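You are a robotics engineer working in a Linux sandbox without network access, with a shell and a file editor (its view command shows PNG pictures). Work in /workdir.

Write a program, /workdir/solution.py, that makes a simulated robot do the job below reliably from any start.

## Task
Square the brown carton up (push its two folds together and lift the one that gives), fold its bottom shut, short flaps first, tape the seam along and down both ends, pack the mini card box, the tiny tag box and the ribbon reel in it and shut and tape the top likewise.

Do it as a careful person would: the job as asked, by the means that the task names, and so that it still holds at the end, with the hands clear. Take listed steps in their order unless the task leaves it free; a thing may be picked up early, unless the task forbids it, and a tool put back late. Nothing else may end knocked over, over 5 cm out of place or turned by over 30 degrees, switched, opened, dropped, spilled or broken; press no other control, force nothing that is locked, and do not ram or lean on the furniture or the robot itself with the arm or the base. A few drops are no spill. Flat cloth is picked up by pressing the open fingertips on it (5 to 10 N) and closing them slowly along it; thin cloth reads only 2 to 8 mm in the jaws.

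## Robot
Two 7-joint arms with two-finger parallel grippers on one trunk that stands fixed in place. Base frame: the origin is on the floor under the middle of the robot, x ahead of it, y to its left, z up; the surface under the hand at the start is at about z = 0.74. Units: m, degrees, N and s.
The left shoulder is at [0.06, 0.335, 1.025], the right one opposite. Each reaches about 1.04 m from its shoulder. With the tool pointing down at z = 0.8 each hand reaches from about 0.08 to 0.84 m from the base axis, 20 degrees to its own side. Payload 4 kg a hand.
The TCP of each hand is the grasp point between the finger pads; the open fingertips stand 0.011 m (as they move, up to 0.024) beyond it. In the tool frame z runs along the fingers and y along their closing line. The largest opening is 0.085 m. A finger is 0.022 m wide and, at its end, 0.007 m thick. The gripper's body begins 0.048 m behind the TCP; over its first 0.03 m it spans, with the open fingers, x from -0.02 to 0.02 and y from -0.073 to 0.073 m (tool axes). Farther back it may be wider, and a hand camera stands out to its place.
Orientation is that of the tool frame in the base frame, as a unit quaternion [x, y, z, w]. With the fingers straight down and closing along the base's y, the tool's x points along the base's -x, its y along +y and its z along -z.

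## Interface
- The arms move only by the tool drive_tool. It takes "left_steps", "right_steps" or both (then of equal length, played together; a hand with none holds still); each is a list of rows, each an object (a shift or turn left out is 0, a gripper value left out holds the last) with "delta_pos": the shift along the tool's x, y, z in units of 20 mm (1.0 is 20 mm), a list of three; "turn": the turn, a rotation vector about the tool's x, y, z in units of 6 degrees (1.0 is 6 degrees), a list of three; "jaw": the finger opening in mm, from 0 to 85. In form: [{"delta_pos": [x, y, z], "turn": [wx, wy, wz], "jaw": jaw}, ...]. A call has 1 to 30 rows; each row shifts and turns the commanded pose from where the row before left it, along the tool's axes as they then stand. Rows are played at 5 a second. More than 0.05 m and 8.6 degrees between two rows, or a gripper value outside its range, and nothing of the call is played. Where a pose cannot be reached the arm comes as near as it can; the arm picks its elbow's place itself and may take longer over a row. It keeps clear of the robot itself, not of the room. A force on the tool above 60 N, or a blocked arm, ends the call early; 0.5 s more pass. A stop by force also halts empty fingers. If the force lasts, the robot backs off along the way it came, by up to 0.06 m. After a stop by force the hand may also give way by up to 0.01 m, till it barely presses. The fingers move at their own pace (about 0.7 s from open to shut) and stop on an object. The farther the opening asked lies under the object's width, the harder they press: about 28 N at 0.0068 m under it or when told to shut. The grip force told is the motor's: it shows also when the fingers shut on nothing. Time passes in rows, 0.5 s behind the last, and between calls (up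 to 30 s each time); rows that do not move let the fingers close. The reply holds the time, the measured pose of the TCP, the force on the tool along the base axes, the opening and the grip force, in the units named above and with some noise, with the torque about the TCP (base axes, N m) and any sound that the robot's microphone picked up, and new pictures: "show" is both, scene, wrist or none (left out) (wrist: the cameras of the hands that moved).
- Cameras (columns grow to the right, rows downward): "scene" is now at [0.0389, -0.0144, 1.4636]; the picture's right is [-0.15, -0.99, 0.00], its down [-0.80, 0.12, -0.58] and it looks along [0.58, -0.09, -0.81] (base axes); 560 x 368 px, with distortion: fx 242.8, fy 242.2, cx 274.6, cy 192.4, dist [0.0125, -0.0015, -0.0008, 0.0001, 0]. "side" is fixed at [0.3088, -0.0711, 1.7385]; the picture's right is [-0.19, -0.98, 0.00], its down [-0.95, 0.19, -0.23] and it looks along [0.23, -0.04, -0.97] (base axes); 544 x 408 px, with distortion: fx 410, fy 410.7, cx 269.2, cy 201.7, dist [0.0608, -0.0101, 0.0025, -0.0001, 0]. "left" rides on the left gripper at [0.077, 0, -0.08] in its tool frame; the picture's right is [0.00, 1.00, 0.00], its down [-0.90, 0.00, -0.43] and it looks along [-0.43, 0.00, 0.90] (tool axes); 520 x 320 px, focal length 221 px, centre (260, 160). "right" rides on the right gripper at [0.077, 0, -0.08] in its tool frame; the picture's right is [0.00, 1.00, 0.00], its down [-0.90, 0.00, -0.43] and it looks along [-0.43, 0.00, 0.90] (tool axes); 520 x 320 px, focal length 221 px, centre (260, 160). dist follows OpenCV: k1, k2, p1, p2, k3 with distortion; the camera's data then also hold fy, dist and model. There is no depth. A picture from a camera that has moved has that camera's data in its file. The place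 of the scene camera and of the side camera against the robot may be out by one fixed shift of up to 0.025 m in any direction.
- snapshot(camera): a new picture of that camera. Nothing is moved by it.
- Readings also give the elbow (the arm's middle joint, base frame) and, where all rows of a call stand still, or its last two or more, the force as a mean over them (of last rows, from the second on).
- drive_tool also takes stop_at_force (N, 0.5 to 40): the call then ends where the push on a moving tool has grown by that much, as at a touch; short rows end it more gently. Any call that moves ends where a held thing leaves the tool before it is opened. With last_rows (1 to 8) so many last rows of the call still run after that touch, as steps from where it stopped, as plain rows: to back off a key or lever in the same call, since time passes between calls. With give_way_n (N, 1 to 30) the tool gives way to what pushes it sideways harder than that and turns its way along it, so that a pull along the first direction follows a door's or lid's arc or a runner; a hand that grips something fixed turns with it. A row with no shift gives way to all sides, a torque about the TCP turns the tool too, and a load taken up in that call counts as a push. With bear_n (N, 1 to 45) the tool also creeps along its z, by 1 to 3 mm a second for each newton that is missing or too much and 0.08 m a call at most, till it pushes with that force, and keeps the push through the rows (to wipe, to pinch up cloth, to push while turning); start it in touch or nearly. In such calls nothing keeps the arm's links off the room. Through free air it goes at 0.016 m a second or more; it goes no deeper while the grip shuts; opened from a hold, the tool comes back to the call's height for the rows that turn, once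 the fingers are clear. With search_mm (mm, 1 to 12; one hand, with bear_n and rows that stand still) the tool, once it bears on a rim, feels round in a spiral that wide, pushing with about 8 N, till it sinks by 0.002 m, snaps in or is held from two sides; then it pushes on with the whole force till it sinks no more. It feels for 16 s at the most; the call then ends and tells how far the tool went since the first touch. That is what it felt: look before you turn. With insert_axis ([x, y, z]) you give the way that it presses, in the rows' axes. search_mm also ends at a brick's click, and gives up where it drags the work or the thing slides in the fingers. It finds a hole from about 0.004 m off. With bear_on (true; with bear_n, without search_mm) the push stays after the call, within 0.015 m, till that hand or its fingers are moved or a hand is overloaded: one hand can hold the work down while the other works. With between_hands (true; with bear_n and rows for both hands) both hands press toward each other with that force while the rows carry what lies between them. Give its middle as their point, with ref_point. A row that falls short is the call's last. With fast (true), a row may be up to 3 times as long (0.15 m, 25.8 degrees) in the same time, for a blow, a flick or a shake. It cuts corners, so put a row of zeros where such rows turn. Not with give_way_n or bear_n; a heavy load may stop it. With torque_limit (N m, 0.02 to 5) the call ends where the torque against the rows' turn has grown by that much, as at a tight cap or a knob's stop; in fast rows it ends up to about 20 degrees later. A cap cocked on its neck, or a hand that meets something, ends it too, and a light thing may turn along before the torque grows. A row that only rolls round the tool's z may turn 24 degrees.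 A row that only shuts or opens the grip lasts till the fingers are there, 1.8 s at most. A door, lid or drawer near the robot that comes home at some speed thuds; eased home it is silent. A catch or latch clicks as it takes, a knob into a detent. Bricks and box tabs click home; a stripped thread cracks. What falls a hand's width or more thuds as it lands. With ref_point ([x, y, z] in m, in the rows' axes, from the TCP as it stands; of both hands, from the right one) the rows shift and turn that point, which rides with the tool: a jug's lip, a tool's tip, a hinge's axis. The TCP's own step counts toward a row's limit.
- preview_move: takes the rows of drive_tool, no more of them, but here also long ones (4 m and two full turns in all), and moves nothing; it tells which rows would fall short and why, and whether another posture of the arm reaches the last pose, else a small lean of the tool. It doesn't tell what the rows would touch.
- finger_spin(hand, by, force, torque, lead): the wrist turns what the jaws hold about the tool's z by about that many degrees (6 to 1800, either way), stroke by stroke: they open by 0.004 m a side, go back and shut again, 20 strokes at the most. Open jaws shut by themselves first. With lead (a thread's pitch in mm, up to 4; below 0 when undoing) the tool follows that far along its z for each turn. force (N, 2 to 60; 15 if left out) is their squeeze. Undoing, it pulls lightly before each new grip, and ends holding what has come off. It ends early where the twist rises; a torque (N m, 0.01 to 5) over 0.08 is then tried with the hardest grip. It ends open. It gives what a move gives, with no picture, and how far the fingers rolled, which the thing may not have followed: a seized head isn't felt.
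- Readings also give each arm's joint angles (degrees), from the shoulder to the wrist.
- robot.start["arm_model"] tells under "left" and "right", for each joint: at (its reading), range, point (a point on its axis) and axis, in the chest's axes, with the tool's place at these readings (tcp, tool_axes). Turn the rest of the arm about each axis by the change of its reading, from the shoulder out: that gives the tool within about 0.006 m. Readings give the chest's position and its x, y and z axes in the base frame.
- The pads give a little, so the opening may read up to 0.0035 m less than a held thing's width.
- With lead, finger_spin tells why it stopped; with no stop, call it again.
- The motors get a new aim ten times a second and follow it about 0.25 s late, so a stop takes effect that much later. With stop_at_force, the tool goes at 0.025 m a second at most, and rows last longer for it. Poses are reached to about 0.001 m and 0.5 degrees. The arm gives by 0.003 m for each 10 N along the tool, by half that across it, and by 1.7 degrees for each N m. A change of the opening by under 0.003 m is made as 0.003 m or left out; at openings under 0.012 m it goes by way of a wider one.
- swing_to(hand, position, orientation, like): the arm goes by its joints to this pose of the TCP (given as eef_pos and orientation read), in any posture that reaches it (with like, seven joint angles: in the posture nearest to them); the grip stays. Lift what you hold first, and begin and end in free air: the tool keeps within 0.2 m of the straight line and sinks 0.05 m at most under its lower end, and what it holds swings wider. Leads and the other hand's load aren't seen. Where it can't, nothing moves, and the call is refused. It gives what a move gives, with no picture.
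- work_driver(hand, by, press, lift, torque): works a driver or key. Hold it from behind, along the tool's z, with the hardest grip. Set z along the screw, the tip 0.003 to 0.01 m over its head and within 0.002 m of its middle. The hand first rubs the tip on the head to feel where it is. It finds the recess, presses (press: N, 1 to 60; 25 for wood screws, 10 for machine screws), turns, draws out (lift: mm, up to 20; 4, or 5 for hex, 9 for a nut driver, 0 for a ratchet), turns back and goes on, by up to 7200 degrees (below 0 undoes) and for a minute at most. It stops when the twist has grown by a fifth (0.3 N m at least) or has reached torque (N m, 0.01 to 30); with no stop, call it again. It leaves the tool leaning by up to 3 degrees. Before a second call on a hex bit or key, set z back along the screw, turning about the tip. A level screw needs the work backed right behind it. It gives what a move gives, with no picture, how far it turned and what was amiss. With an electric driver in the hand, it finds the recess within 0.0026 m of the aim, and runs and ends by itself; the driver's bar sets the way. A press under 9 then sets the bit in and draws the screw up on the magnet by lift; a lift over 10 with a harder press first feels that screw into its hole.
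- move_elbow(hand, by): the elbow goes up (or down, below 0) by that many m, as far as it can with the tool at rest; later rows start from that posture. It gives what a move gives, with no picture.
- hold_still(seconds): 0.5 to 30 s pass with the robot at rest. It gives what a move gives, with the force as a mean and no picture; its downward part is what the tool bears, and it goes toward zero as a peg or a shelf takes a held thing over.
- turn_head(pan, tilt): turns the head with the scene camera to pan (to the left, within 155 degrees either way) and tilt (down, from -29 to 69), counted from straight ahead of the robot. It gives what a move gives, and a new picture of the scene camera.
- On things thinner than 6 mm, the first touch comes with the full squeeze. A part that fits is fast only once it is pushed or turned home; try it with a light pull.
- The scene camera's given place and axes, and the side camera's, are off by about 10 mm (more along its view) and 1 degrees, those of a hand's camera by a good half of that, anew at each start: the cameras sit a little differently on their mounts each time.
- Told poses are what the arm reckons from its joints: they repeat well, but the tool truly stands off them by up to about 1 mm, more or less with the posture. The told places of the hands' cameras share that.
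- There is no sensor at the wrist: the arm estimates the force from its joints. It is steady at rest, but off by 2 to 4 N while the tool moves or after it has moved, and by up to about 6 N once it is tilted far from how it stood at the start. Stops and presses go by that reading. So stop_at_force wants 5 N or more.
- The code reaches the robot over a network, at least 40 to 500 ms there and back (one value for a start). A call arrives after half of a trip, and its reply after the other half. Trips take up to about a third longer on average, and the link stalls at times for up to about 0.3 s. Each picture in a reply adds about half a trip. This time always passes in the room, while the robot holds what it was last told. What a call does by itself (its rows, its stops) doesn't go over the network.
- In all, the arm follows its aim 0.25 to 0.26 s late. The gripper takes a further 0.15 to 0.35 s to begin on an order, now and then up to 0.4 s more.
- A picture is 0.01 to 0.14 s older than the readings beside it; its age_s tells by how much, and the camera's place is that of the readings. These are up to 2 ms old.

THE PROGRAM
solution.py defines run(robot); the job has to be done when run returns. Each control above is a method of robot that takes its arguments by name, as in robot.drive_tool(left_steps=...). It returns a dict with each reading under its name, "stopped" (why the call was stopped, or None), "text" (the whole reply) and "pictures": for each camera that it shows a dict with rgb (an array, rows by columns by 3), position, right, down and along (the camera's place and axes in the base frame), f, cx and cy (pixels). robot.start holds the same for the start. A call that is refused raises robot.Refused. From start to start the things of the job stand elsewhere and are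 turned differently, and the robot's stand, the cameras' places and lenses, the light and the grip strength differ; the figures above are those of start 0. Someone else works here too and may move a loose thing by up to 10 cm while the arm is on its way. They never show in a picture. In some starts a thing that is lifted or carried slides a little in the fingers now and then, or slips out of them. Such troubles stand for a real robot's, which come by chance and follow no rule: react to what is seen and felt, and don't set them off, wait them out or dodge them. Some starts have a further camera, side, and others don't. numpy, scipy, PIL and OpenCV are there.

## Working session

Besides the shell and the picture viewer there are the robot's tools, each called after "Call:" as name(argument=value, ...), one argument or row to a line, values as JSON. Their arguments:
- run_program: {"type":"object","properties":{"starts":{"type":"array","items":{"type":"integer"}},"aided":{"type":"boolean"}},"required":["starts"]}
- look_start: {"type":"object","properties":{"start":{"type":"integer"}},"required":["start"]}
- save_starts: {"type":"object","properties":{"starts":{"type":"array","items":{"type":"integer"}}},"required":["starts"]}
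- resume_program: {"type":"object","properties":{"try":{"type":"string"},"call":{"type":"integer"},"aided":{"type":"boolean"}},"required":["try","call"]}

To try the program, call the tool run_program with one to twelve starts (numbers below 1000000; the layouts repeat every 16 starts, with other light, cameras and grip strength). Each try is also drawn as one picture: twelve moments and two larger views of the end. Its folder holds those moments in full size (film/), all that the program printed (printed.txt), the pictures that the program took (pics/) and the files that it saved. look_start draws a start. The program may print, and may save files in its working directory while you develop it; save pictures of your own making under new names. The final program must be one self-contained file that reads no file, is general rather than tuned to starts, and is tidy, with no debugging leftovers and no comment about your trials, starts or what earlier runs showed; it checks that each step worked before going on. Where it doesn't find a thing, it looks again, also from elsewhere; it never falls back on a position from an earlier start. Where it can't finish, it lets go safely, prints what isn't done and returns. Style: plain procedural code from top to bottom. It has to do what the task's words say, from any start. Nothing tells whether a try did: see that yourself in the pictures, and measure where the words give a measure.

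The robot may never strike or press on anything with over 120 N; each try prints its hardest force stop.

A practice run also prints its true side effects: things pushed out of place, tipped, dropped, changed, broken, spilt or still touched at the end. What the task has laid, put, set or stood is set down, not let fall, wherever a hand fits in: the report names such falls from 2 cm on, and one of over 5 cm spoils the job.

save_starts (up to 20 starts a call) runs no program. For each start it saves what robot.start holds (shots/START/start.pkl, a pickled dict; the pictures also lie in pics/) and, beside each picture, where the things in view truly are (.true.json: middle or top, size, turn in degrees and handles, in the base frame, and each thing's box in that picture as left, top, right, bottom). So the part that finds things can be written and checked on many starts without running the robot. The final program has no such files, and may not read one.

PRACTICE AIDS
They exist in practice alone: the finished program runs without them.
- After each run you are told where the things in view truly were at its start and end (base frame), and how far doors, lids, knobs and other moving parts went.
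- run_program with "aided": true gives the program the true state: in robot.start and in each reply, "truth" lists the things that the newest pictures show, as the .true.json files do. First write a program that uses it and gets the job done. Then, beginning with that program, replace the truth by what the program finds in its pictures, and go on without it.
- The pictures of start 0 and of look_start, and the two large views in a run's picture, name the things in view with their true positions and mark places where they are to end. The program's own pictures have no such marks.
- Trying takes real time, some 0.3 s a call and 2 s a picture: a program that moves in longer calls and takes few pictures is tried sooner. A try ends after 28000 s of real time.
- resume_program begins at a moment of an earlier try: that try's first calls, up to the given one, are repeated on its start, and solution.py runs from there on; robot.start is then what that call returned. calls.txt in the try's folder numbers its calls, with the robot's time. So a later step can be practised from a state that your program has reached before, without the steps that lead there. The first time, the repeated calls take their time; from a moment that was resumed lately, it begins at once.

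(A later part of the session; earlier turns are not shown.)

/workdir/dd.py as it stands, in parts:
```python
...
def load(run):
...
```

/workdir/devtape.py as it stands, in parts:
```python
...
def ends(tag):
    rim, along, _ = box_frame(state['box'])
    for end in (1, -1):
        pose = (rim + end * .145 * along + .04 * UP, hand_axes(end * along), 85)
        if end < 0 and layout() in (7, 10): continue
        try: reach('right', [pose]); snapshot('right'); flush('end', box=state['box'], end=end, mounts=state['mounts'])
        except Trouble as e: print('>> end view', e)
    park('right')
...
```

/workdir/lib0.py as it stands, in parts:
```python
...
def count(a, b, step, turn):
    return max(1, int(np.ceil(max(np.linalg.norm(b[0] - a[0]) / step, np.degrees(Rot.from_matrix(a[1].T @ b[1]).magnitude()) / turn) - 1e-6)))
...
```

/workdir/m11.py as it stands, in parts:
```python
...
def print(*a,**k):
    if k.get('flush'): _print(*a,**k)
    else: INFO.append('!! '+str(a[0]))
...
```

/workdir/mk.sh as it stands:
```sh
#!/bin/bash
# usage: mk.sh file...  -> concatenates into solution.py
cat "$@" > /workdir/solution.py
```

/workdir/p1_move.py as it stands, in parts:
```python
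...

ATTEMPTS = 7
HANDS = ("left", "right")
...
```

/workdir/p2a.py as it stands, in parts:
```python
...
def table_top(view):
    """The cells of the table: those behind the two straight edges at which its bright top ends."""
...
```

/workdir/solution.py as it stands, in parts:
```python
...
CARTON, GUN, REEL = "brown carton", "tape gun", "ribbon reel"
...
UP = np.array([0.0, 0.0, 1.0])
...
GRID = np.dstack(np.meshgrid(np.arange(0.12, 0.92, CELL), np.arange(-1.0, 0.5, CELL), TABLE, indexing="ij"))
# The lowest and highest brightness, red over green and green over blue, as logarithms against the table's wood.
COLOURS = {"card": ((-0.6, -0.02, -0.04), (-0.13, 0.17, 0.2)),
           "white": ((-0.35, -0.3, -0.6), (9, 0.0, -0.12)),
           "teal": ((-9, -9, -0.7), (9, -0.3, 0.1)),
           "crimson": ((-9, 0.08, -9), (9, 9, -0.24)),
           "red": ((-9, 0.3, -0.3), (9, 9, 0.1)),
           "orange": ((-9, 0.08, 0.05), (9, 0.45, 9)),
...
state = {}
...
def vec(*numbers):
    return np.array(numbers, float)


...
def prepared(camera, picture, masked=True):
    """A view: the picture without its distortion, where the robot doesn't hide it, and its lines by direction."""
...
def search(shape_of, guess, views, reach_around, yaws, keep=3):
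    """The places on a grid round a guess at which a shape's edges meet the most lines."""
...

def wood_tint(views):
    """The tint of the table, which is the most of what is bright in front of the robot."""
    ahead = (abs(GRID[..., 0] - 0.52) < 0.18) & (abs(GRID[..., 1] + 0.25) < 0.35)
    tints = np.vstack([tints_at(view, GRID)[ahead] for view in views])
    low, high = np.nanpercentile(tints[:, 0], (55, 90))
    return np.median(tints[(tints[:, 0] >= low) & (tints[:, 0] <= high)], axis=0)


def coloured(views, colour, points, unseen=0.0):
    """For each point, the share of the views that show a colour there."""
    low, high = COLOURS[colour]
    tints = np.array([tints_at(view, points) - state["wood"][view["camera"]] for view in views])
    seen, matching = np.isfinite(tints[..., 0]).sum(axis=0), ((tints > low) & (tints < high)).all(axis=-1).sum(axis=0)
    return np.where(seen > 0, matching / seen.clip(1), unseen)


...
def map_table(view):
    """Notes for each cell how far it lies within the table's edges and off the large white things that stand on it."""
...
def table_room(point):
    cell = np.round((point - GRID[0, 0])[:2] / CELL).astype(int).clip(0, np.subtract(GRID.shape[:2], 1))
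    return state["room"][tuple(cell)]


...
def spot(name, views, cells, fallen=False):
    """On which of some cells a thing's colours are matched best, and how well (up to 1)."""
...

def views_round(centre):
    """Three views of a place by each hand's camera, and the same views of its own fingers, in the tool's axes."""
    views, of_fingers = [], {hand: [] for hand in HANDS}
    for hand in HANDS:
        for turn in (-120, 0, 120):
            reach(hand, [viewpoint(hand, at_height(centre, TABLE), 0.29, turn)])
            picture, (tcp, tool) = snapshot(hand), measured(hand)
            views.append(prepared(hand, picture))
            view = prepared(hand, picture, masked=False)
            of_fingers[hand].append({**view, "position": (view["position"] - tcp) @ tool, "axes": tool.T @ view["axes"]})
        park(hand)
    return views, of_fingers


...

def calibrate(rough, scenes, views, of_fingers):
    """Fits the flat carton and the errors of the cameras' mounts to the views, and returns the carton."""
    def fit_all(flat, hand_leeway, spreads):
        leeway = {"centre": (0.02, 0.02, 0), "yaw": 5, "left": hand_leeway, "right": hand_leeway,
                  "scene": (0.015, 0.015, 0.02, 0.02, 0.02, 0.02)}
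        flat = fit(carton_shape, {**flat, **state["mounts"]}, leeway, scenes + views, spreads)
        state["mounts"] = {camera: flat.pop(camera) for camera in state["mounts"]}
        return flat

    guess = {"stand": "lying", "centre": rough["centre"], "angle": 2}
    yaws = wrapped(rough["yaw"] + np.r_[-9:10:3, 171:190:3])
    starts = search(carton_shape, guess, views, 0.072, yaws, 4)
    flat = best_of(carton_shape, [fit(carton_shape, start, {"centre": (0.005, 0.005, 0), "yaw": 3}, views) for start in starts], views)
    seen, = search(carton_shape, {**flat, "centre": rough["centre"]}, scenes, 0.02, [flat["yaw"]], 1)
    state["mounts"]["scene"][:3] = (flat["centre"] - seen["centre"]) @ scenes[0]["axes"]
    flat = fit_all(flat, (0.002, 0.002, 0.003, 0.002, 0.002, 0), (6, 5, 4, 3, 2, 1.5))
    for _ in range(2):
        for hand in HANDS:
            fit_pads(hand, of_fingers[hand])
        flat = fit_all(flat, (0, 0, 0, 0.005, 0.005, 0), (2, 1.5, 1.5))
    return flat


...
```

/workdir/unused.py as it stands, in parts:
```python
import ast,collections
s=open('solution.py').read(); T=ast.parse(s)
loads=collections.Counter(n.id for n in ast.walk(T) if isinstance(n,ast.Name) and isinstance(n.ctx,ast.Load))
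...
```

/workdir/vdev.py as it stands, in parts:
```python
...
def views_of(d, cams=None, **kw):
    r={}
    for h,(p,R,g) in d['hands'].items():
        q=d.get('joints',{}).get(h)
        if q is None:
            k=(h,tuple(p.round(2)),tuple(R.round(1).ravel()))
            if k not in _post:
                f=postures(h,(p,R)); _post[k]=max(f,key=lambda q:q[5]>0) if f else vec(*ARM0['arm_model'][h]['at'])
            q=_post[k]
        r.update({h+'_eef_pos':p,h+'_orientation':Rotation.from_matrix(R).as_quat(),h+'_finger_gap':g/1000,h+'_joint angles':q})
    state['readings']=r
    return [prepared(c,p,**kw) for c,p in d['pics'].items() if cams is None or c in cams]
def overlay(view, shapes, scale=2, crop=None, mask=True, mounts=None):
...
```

```bash
cd /workdir; ls runs/068_start530/pics | grep png | head -16 | tr '\n' ' '; python3 - <<'E'
import re,cv2,glob,numpy as np
s=open('solution.py').read()
for n in ('spot','views_round','calibrate','prepared','wood_tint'):
    m=re.search(r'^def %s\(.*?(?=^def |^# ---)'%n,s,re.S|re.M); print(m.group(0).rstrip())
fs=[f for f in sorted(glob.glob('runs/068_start530/pics/*.png')) if '/000_' not in f][:8]
g=[f for f in sorted(glob.glob('runs/068_start533/pics/*.png')) if int(f.split('/')[-1].split('_')[0])>430 and ('right' in f or 'scene' in f)]
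g.sort(key=lambda f:int(f.split('/')[-1].split('_')[0]))
g=g[::max(1,len(g)//16)][:16]
ims=[]
for f in fs+g:
    im=cv2.resize(cv2.imread(f),(400,250)); cv2.putText(im,f[14:17]+' '+f.split('/')[-1],(4,16),0,.55,(0,0,255),2); ims.append(im)
while len(ims)%4: ims.append(ims[0]*0)
cv2.imwrite('tmp/w2.png',np.vstack([np.hstack(ims[i:i+4]) for i in range(0,len(ims),4)]))
E
cat vdev.py | head -50
```

```text
000_left.png 000_right.png 000_scene.png 000_side.png 007_scene.png 011_left.png 017_left.png 023_left.png 029_right.png 034_right.png 040_right.png 045_scene.png 049_scene.png 053_left.png 058_left.png 063_left.png def spot(name, views, cells, fallen=False):
    """On which of some cells a thing's colours are matched best, and how well (up to 1)."""
    height, parts = patches(name, fallen)
    maps = {colour: np.float32(coloured(views, colour, GRID + height * UP, 0.15)) for colour, _, _ in parts}
    half = int(max(np.linalg.norm(outline, axis=1).max() for _, _, outline in parts) / CELL) + 1
    found = []
    for yaw in range(0, {GUN: 360, REEL: 1}.get(name, 180), 6):
        stencil = np.zeros((2 * half + 1,) * 2, np.uint8)
        for index, (_, _, outline) in enumerate(parts, 1):
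            cv2.fillConvexPoly(stencil, np.int32(((outline @ yawed(yaw).T)[:, 1::-1] / CELL + half) * 16), index, shift=4)
        match = cells * sum(weight * cv2.filter2D(maps[colour], -1, (stencil == index) / (stencil == index).sum(),
                                                  borderType=cv2.BORDER_CONSTANT)
                            for index, (colour, weight, _) in enumerate(parts, 1))
        found.append({"name": name, "centre": at_height(GRID.reshape(-1, 3)[match.argmax()], 0), "yaw": yaw,
                      "rest": (0, 0), "match": match.max()})
    return max(found, key=lambda thing: thing["match"])
def views_round(centre):
    """Three views of a place by each hand's camera, and the same views of its own fingers, in the tool's axes."""
    views, of_fingers = [], {hand: [] for hand in HANDS}
    for hand in HANDS:
        for turn in (-120, 0, 120):
            reach(hand, [viewpoint(hand, at_height(centre, TABLE), 0.29, turn)])
            picture, (tcp, tool) = snapshot(hand), measured(hand)
            views.append(prepared(hand, picture))
            view = prepared(hand, picture, masked=False)
            of_fingers[hand].append({**view, "position": (view["position"] - tcp) @ tool, "axes": tool.T @ view["axes"]})
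        park(hand)
    return views, of_fingers
def calibrate(rough, scenes, views, of_fingers):
    """Fits the flat carton and the errors of the cameras' mounts to the views, and returns the carton."""
    def fit_all(flat, hand_leeway, spreads):
        leeway = {"centre": (0.02, 0.02, 0), "yaw": 5, "left": hand_leeway, "right": hand_leeway,
                  "scene": (0.015, 0.015, 0.02, 0.02, 0.02, 0.02)}
        flat = fit(carton_shape, {**flat, **state["mounts"]}, leeway, scenes + views, spreads)
        state["mounts"] = {camera: flat.pop(camera) for camera in state["mounts"]}
        return flat

    guess = {"stand": "lying", "centre": rough["centre"], "angle": 2}
    yaws = wrapped(rough["yaw"] + np.r_[-9:10:3, 171:190:3])
    starts = search(carton_shape, guess, views, 0.072, yaws, 4)
    flat = best_of(carton_shape, [fit(carton_shape, start, {"centre": (0.005, 0.005, 0), "yaw": 3}, views) for start in starts], views)
    seen, = search(carton_shape, {**flat, "centre": rough["centre"]}, scenes, 0.02, [flat["yaw"]], 1)
    state["mounts"]["scene"][:3] = (flat["centre"] - seen["centre"]) @ scenes[0]["axes"]
    flat = fit_all(flat, (0.002, 0.002, 0.003, 0.002, 0.002, 0), (6, 5, 4, 3, 2, 1.5))
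    for _ in range(2):
        for hand in HANDS:
            fit_pads(hand, of_fingers[hand])
        flat = fit_all(flat, (0, 0, 0, 0.005, 0.005, 0), (2, 1.5, 1.5))
    return flat
def prepared(camera, picture, masked=True):
    """A view: the picture without its distortion, where the robot doesn't hide it, and its lines by direction."""
    lens = np.array([[picture["f"], 0, picture["cx"]], [0, picture.get("fy", picture["f"]), picture["cy"]], [0, 0, 1]])
    rgb = np.asarray(picture["rgb"], np.uint8)
    maps = cv2.initUndistortRectifyMap(lens, vec(*picture.get("dist", (0,) * 5)), None, lens, rgb.shape[1::-1], cv2.CV_32F)
    view = {"camera": camera, "rgb": cv2.remap(rgb, *maps, cv2.INTER_CUBIC, borderMode=cv2.BORDER_REPLICATE),
            "lens": lens, "position": vec(*picture["position"]),
            "axes": Rotation.from_matrix(np.array([picture[name] for name in ("right", "down", "along")]).T).as_matrix()}
    hidden = np.pad(np.zeros(rgb.shape[:2], np.uint8)[2:-2, 2:-2], 2, constant_values=1)
    position, axes = camera_pose(view)
    for centre, radius in robot_balls() if masked else ():
        if (centre - position) @ axes[:, 2] > radius + 0.01:
            rim = centre + radius * np.array([axes @ heading(angle) for angle in range(0, 360, 30)])
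            cv2.fillConvexPoly(hidden, project(view, rim).clip(-2000, 2000).round().astype(np.int32), 1)
    view["open"] = cv2.dilate(hidden, np.ones((3, 3))) == 0
    view["lines"], view["crests"] = (maps * view["open"] for maps in line_maps(view["rgb"]))
    return view
def wood_tint(views):
    """The tint of the table, which is the most of what is bright in front of the robot."""
    ahead = (abs(GRID[..., 0] - 0.52) < 0.18) & (abs(GRID[..., 1] + 0.25) < 0.35)
    tints = np.vstack([tints_at(view, GRID)[ahead] for view in views])
    low, high = np.nanpercentile(tints[:, 0], (55, 90))
    return np.median(tints[(tints[:, 0] >= low) & (tints[:, 0] <= high)], axis=0)
# offline harness for the vision code
import sys, pickle, json, time
import numpy as np
np.set_printoptions(precision=4, suppress=True, linewidth=200)
from dd import load, RUNS, mont
for f in ('p1_move.py','p2a.py','p2b.py','p3_job.py','devarm.py'): exec(compile(open(f).read(),f,'exec'))
state.update(things={},loads={},box={'centre':vec(0,0,0),'yaw':0})
load_arms(ARM0)
def reset(): state['mounts']={c:np.zeros(6) for c in ('left','right','scene','side')}
reset()
_post={}
def views_of(d, cams=None, **kw):
    r={}
    for h,(p,R,g) in d['hands'].items():
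        q=d.get('joints',{}).get(h)
        if q is None:
            k=(h,tuple(p.round(2)),tuple(R.round(1).ravel()))
            if k not in _post:
                f=postures(h,(p,R)); _post[k]=max(f,key=lambda q:q[5]>0) if f else vec(*ARM0['arm_model'][h]['at'])
            q=_post[k]
        r.update({h+'_eef_pos':p,h+'_orientation':Rotation.from_matrix(R).as_quat(),h+'_finger_gap':g/1000,h+'_joint angles':q})
    state['readings']=r
    return [prepared(c,p,**kw) for c,p in d['pics'].items() if cams is None or c in cams]
def overlay(view, shapes, scale=2, crop=None, mask=True, mounts=None):
    im=view['rgb'].copy()
    if mask: im[~view['open']]=(im[~view['open']]*.6+(0,0,90)).astype(np.uint8)
    im=cv2.resize(im,None,fx=scale,fy=scale,interpolation=cv2.INTER_CUBIC); allp=[]
    for shape,col in zip(shapes,((0,255,0),(255,0,255),(0,255,255))):
        p=edge_pixels(view,corners_of(shape),*visible_edges(shape,view,4),mounts)[0]; allp.append(p)
        for x,y in (p+.5)*scale-.5:
            if abs(x)<5e3 and abs(y)<5e3: cv2.circle(im,(int(x*4),int(y*4)),3,col,-1,cv2.LINE_AA,2)
    if crop=='auto':
        p=np.vstack(allp); lo=(p.min(0)-12).clip(0); hi=p.max(0)+12; crop=(*lo,*hi)
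    if crop is not None: l,t,r,b=[int(c*scale) for c in crop]; im=im[t:b,l:r]
    return im
def tthing(d,n): t=d['truth'][n]; return {'centre':at_height(t['centre'],0),'yaw':t['yaw']}
def tflat(d):
    c=tthing(d,'brown carton'); return {'stand':'lying','centre':c['centre']+.0675*heading(c['yaw']),'yaw':c['yaw'],'angle':2.0}
def tflaps(d,b):
    key='bottom flap' if b['stand']=='inverted' else 'top flap'; F=[t for n,t in d['truth'].items() if key in n]
    out=[]
    for a,r in((0,.095),(180,.095),(-90,.0675),(90,.0675)):
        p=b['centre']+r*heading(b['yaw']+a); t=min(F,key=lambda t:np.linalg.norm((t['pivot']-p)[:2]))
        out.append(t['now'])
    return np.array(out)
def start_of(r): return r[4:]
MOUNTS=pickle.load(open('tmp/mounts.pkl','rb'))
def use(r): state['mounts']={**state['mounts'],**MOUNTS[r[4:]]}
def clean(b): return {k:b[k] for k in('stand','centre','yaw','angle','flaps') if k in b}
def shot(s):
```

View /workdir/tmp/w2.png

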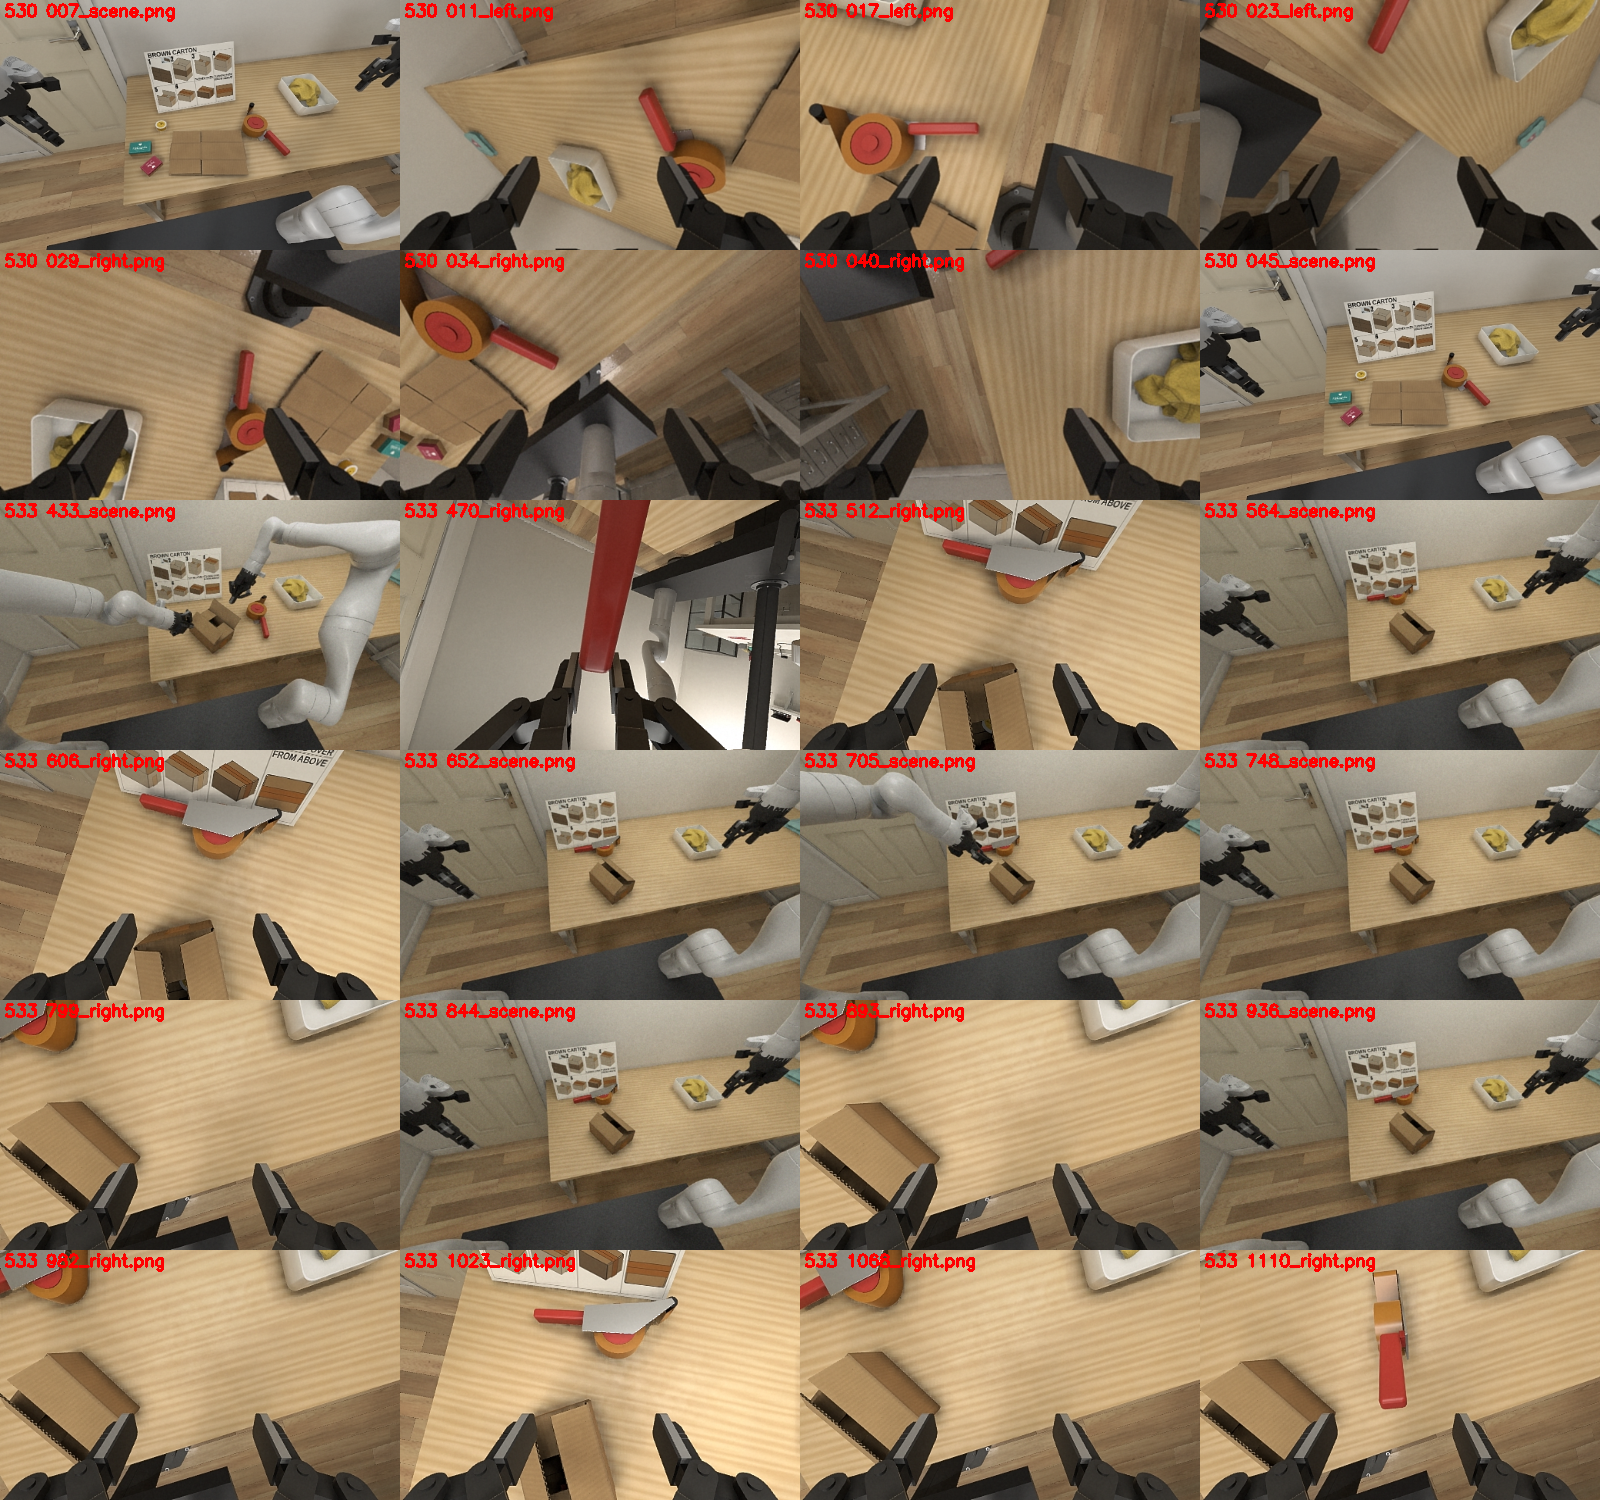

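```bash
cd /workdir && cat > t530.py <<'E'
import re,sys,glob,json,cv2
exec(open('vdev.py').read().split('def shot')[0])
s=open('solution.py').read()
for n in ('patches','map_table','coloured','drag'):
    print(re.search(r'^def %s\(.*?(?=^def |^# ---)'%n,s,re.S|re.M).group(0).rstrip())
print(COLOURS['card'])
f='runs/068_start530/pics/007_scene.png'
p=json.load(open(f[:-3]+'json')); p['rgb']=cv2.imread(f)[...,::-1]
v=[prepared('scene',p,masked=False)]
state['wood']={'scene':wood_tint(v)}; map_table(v[0])
cells=(state['room']>.06)&(GRID[...,0]<.75)
r=spot(CARTON,v,cells); print(r, state['wood'])
for c in ((.412,-.127),(.38,-.6)): print(c, table_room(vec(*c,0)))
m=np.float32(coloured(v,'card',GRID+.005*UP,.15))
im=np.hstack([m*255,state['room'].clip(-.1,.2)*850+85,cells*255]).astype(np.uint8)[::-1,::-1]
cv2.imwrite('tmp/w3.png',im)
E
timeout 60 python3 t530.py
```

```text
def patches(name, fallen):
    """How a thing looks from above: its height and its patches (colour, weight, outline), later ones over earlier.

    A fallen box shows only the rim of its lid, and a fallen reel its blank back.
    """
    def oblong(length, width, middle=(0, 0, 0)):
        return block(vec(-length, -width, 0) / 2, vec(length, width, 0) / 2)[0] + middle

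    def disc(radius, middle=(0, 0, 0)):
        return drum(middle, radius, 0, 0)[0]

    if name == CARTON:
        length, width = LENGTH + WIDTH, HEIGHT + 2 * FLAP
        return 0.008, [("card", -0.7, oblong(length + 0.05, width + 0.05)), ("card", 1, oblong(length, width))]
    if name == GUN:
        return 0.044, [("red", 0.35, oblong(0.128, 0.02, (-0.088, -0.017, 0))), ("orange", 0.3, disc(0.054, GUN_ROLL)),
                       ("red", 0.35, disc(0.037, GUN_ROLL))]
    length, width, height = ITEMS[name]
    if name == REEL and fallen:
        return height, [("white", -1.1, disc(0.045)), ("white", 0.75, disc(0.026))]
    if name == REEL:
        return height, [("yellow", -2, disc(0.06)), ("white", 0.3, disc(0.027)), ("yellow", 0.8, disc(0.017))]
    colour = "teal" if name == "mini card box" else "crimson"
    if fallen:
        length, width, height = width, 0.009, width
    return height, [(colour, -0.7, oblong(length + 0.03, width + 0.03)), (colour, 1, oblong(length, width))]
def map_table(view):
    """Notes for each cell how far it lies within the table's edges and off the large white things that stand on it."""
    top, taken = np.uint8(table_top(view)), np.zeros(GRID.shape[:2], np.uint8)
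    white = cv2.morphologyEx(np.uint8(coloured([view], "white", GRID)), cv2.MORPH_OPEN, np.ones((3, 3)))
    for outline in cv2.findContours(white * top, cv2.RETR_EXTERNAL, cv2.CHAIN_APPROX_SIMPLE)[0]:
        if cv2.contourArea(outline) * CELL ** 2 > 0.004:
            cv2.fillConvexPoly(taken, cv2.convexHull(outline), 1)
    inside, outside = (cv2.distanceTransform(np.uint8(mask), cv2.DIST_L2, 5) for mask in (top > taken, top <= taken))
    state["room"] = CELL * (inside - outside)
def coloured(views, colour, points, unseen=0.0):
    """For each point, the share of the views that show a colour there."""
    low, high = COLOURS[colour]
    tints = np.array([tints_at(view, points) - state["wood"][view["camera"]] for view in views])
    seen, matching = np.isfinite(tints[..., 0]).sum(axis=0), ((tints > low) & (tints < high)).all(axis=-1).sum(axis=0)
    return np.where(seen > 0, matching / seen.clip(1), unseen)
def drag(hand, thing, place, box):
    """Draws a thing over the table to a place, under the fingertips pressed on top of it (of the gun, on its roll)."""
    corners = corners_of(thing_shape(thing)[:2])
    top = at_height(corners.mean(axis=0), corners[:, 2].max())

    def way(azimuth, lean):
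        start = touching(top, UP, hand_axes(heading(azimuth), heading(azimuth), lean), 20)
        end = shifted(start, place - thing["centre"])
        return [shifted(start, -0.07 * start[1][:, 2]), start, end, shifted(end, 0.07 * UP)]

    ways = [(lean, way(azimuth, lean)) for azimuth in range(0, 360, 30) for lean in (-40, -22, 0, 22)]
    best = first_in_reach(hand, [(cramping(way, box) + 0.0001 * abs(lean), way) for lean, way in ways])
    if not best:
        raise Trouble(f"the {thing['name']} lies out of reach")
    _, start, end, away = best[1]
    reach(hand, best[1])
    move(hand, start, shifted(start, -0.015 * UP), step=0.006, feel=7)
    pressed = (aimed(hand)[0][2] - start[0][2] - 0.003) * UP
    move(hand, shifted(start, pressed), shifted(end, pressed), step=0.008)
    move(hand, away, step=0.015)
    thing["centre"] = place
((-0.6, -0.02, -0.04), (-0.13, 0.17, 0.2))
{'name': 'brown carton', 'centre': array([ 0.308, -0.552,  0.   ]), 'yaw': 6, 'rest': (0, 0), 'match': np.float32(0.18015906)} {'scene': array([4.9736, 0.1504, 0.2877])}
(0.412, -0.127) -0.36800003
(0.38, -0.6) 0.108
```

View /workdir/tmp/w3.png

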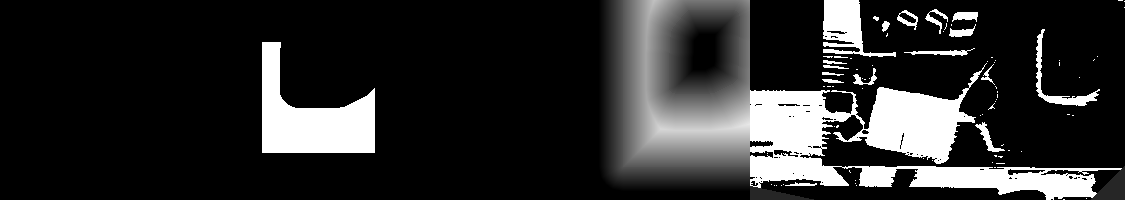

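```bash
cd /workdir && python3 - <<'E'
import re
s=open('solution.py').read()
for n in ('table_top','tints_at'):
    print(re.search(r'^def %s\(.*?(?=^def |^# ---)'%n,s,re.S|re.M).group(0).rstrip())
print(s[s.index('COLOURS = '):s.index('COLOURS = ')+900].split('\n\n')[0])
E
grep -n "def table_top" p2a.py p2b.py; ls runs/*/pics/00[1-9]_scene.png | wc -l; nproc
```

```text
def table_top(view):
    """The cells of the table: those behind the two straight edges at which its bright top ends."""
    def edge(shade):
        steps = np.nan_to_num(shade[3:] - shade[:-3])
        steps = np.median(steps, axis=1) + steps.mean(axis=1)
        return steps.max(), steps.argmax() + 1.5

    tops = []
    for yaw in np.arange(-15, 15.1, 1.5):
        shade = (tints_at(view, GRID @ yawed(yaw).T)[..., 0] - state["wood"][view["camera"]][0]).clip(-0.7, 0)
        near_step, near = edge(shade[:, (abs(GRID[0, :, 1] + 0.2) < 0.3)])
        left_step, left = edge(shade[int(near):int(near) + 80, ::-1].T)
        x, y, _ = np.moveaxis(GRID @ yawed(yaw) - GRID[0, -1], -1, 0) / CELL
        tops.append((near_step + left_step, (x > near) & (-y > left)))
    return max(tops, key=lambda top: top[0])[1]
def tints_at(view, points):
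    """Brightness and colour ratios at an array of points; NaN where the view doesn't show them."""
    pixels = project(view, points).clip(-9, 9999).astype(np.float32)
    rgb = cv2.remap(cv2.GaussianBlur(view["rgb"], (0, 0), 0.6), pixels, None, cv2.INTER_LINEAR)
    tints = np.log(rgb + 4.0) @ np.array([[1 / 3, 1, 0], [1 / 3, -1, 1], [1 / 3, 0, -1]])
    return np.where(view["open"][pixel_index(view, pixels)][..., None], tints, np.nan)
COLOURS = {"card": ((-0.6, -0.02, -0.04), (-0.13, 0.17, 0.2)),
           "white": ((-0.35, -0.3, -0.6), (9, 0.0, -0.12)),
           "teal": ((-9, -9, -0.7), (9, -0.3, 0.1)),
           "crimson": ((-9, 0.08, -9), (9, 9, -0.24)),
           "red": ((-9, 0.3, -0.3), (9, 9, 0.1)),
           "orange": ((-9, 0.08, 0.05), (9, 0.45, 9)),
           "yellow": ((-0.8, -0.15, 0.15), (9, 0.11, 9))}
p2a.py:364:def table_top(view):
178
2
```

```bash
cd /workdir && cat > t531.py <<'E'
import re,sys,glob,json,cv2
exec(open('vdev.py').read().split('def shot')[0])
old=table_top
src=re.search(r'^def table_top\(.*?(?=^def |^# ---)',open('p2a.py').read(),re.S|re.M).group(0)
exec(src.replace("shade[int(near):int(near) + 80, ::-1].T","shade[int(near):int(near) + 80, GRID[0, :, 1] > 0][:, ::-1].T"))
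fs=sorted(glob.glob('runs/06[348]*/pics/00[1-9]_scene.png'),key=lambda f:int(f.split('start')[1].split('/')[0])%16)
for f in fs[int(sys.argv[1])::2]:
    p=json.load(open(f[:-3]+'json')); p['rgb']=cv2.imread(f)[...,::-1]
    v=[prepared('scene',p,masked=False)]; state['wood']={'scene':wood_tint(v)}
    a,b=old(v[0]),table_top(v[0]); n=int(f.split('start')[1].split('/')[0])
    e=lambda t:round(GRID[95,t[95],1].max(),3)
    extra=''
    if n==530:
        map_table(v[0]); r=spot(CARTON,v,(state['room']>.06)&(GRID[...,0]<.75)); extra=(r['centre'],r['yaw'],r['match'])
    print(n%16,n,e(a),e(b),'same' if (a==b).all() else 'DIFF',extra,flush=True)
E
export OMP_NUM_THREADS=1; (timeout 50 python3 t531.py 0 > tmp/a0 & timeout 50 python3 t531.py 1 > tmp/a1; wait); sort -n tmp/a0 tmp/a1
```

```text
0 496 0.188 0.188 same 
0 528 0.204 0.204 same 
1 497 0.248 0.248 same 
1 513 0.208 0.208 same 
1 529 0.208 0.208 same 
2 498 0.232 0.232 same 
2 514 0.228 0.228 same 
2 530 -0.496 0.208 DIFF (array([ 0.424, -0.156,  0.   ]), 78, np.float32(0.79284567))
3 499 0.168 0.168 same 
3 531 0.172 0.172 same 
4 500 0.2 0.2 same 
4 532 0.204 0.204 same 
5 501 0.156 0.156 same 
5 517 0.132 0.132 same 
5 533 0.132 0.132 same 
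6 502 0.144 0.144 same 
6 518 0.132 0.132 same 
6 534 0.12 0.12 same 
7 503 0.224 0.224 same 
7 503 0.224 0.224 same 
7 519 0.232 0.232 same 
7 535 0.236 0.236 same 
8 504 0.26 0.26 same 
8 536 0.256 0.256 same 
9 521 0.172 0.172 same 
10 506 0.184 0.184 same 
10 522 0.196 0.196 same 
10 538 0.172 0.172 same 
11 507 0.132 0.132 same 
11 523 0.116 0.116 same 
12 524 0.184 0.184 same 
12 540 0.204 0.204 same 
13 525 0.18 0.18 same 
14 526 0.112 0.112 same 
15 511 0.18 0.18 same 
15 543 0.176 0.176 same 
```

```bash
cd /workdir && python3 - <<'E'
s=open('p2a.py').read(); a="shade[int(near):int(near) + 80, ::-1].T"; assert s.count(a)==1
s=s.replace(a,"shade[int(near):int(near) + 80, GRID[0, :, 1] > 0][:, ::-1].T")
a='"""The cells of the table: those behind the two straight edges at which its bright top ends."""'; assert s.count(a)==1
s=s.replace(a,'"""The cells of the table: those behind the straight edges, near the robot and to its left, where its bright top ends."""')
open('p2a.py','w').write(s)
s=open('p1_move.py').read(); assert s.count('ATTEMPTS = 7')==1; open('p1_move.py','w').write(s.replace('ATTEMPTS = 7','ATTEMPTS = 10'))
E
./mk.sh p1_move.py p2a.py p2b.py p3_job.py && diff old/ctx17b/solution.py solution.py; python3 unused.py; python3 -c "import solution" && mkdir -p old/ctx18 && cp p1_move.py p2a.py p2b.py p3_job.py solution.py old/ctx18/
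```

```text
32c32
< ATTEMPTS = 7
---
> ATTEMPTS = 10
793c793
<     """The cells of the table: those behind the two straight edges at which its bright top ends."""
---
>     """The cells of the table: those behind the straight edges, near the robot and to its left, where its bright top ends."""
803c803
<         left_step, left = edge(shade[int(near):int(near) + 80, ::-1].T)
---
>         left_step, left = edge(shade[int(near):int(near) + 80, GRID[0, :, 1] > 0][:, ::-1].T)
unused top []
search unused {'score'}
2114 lines; long []
```

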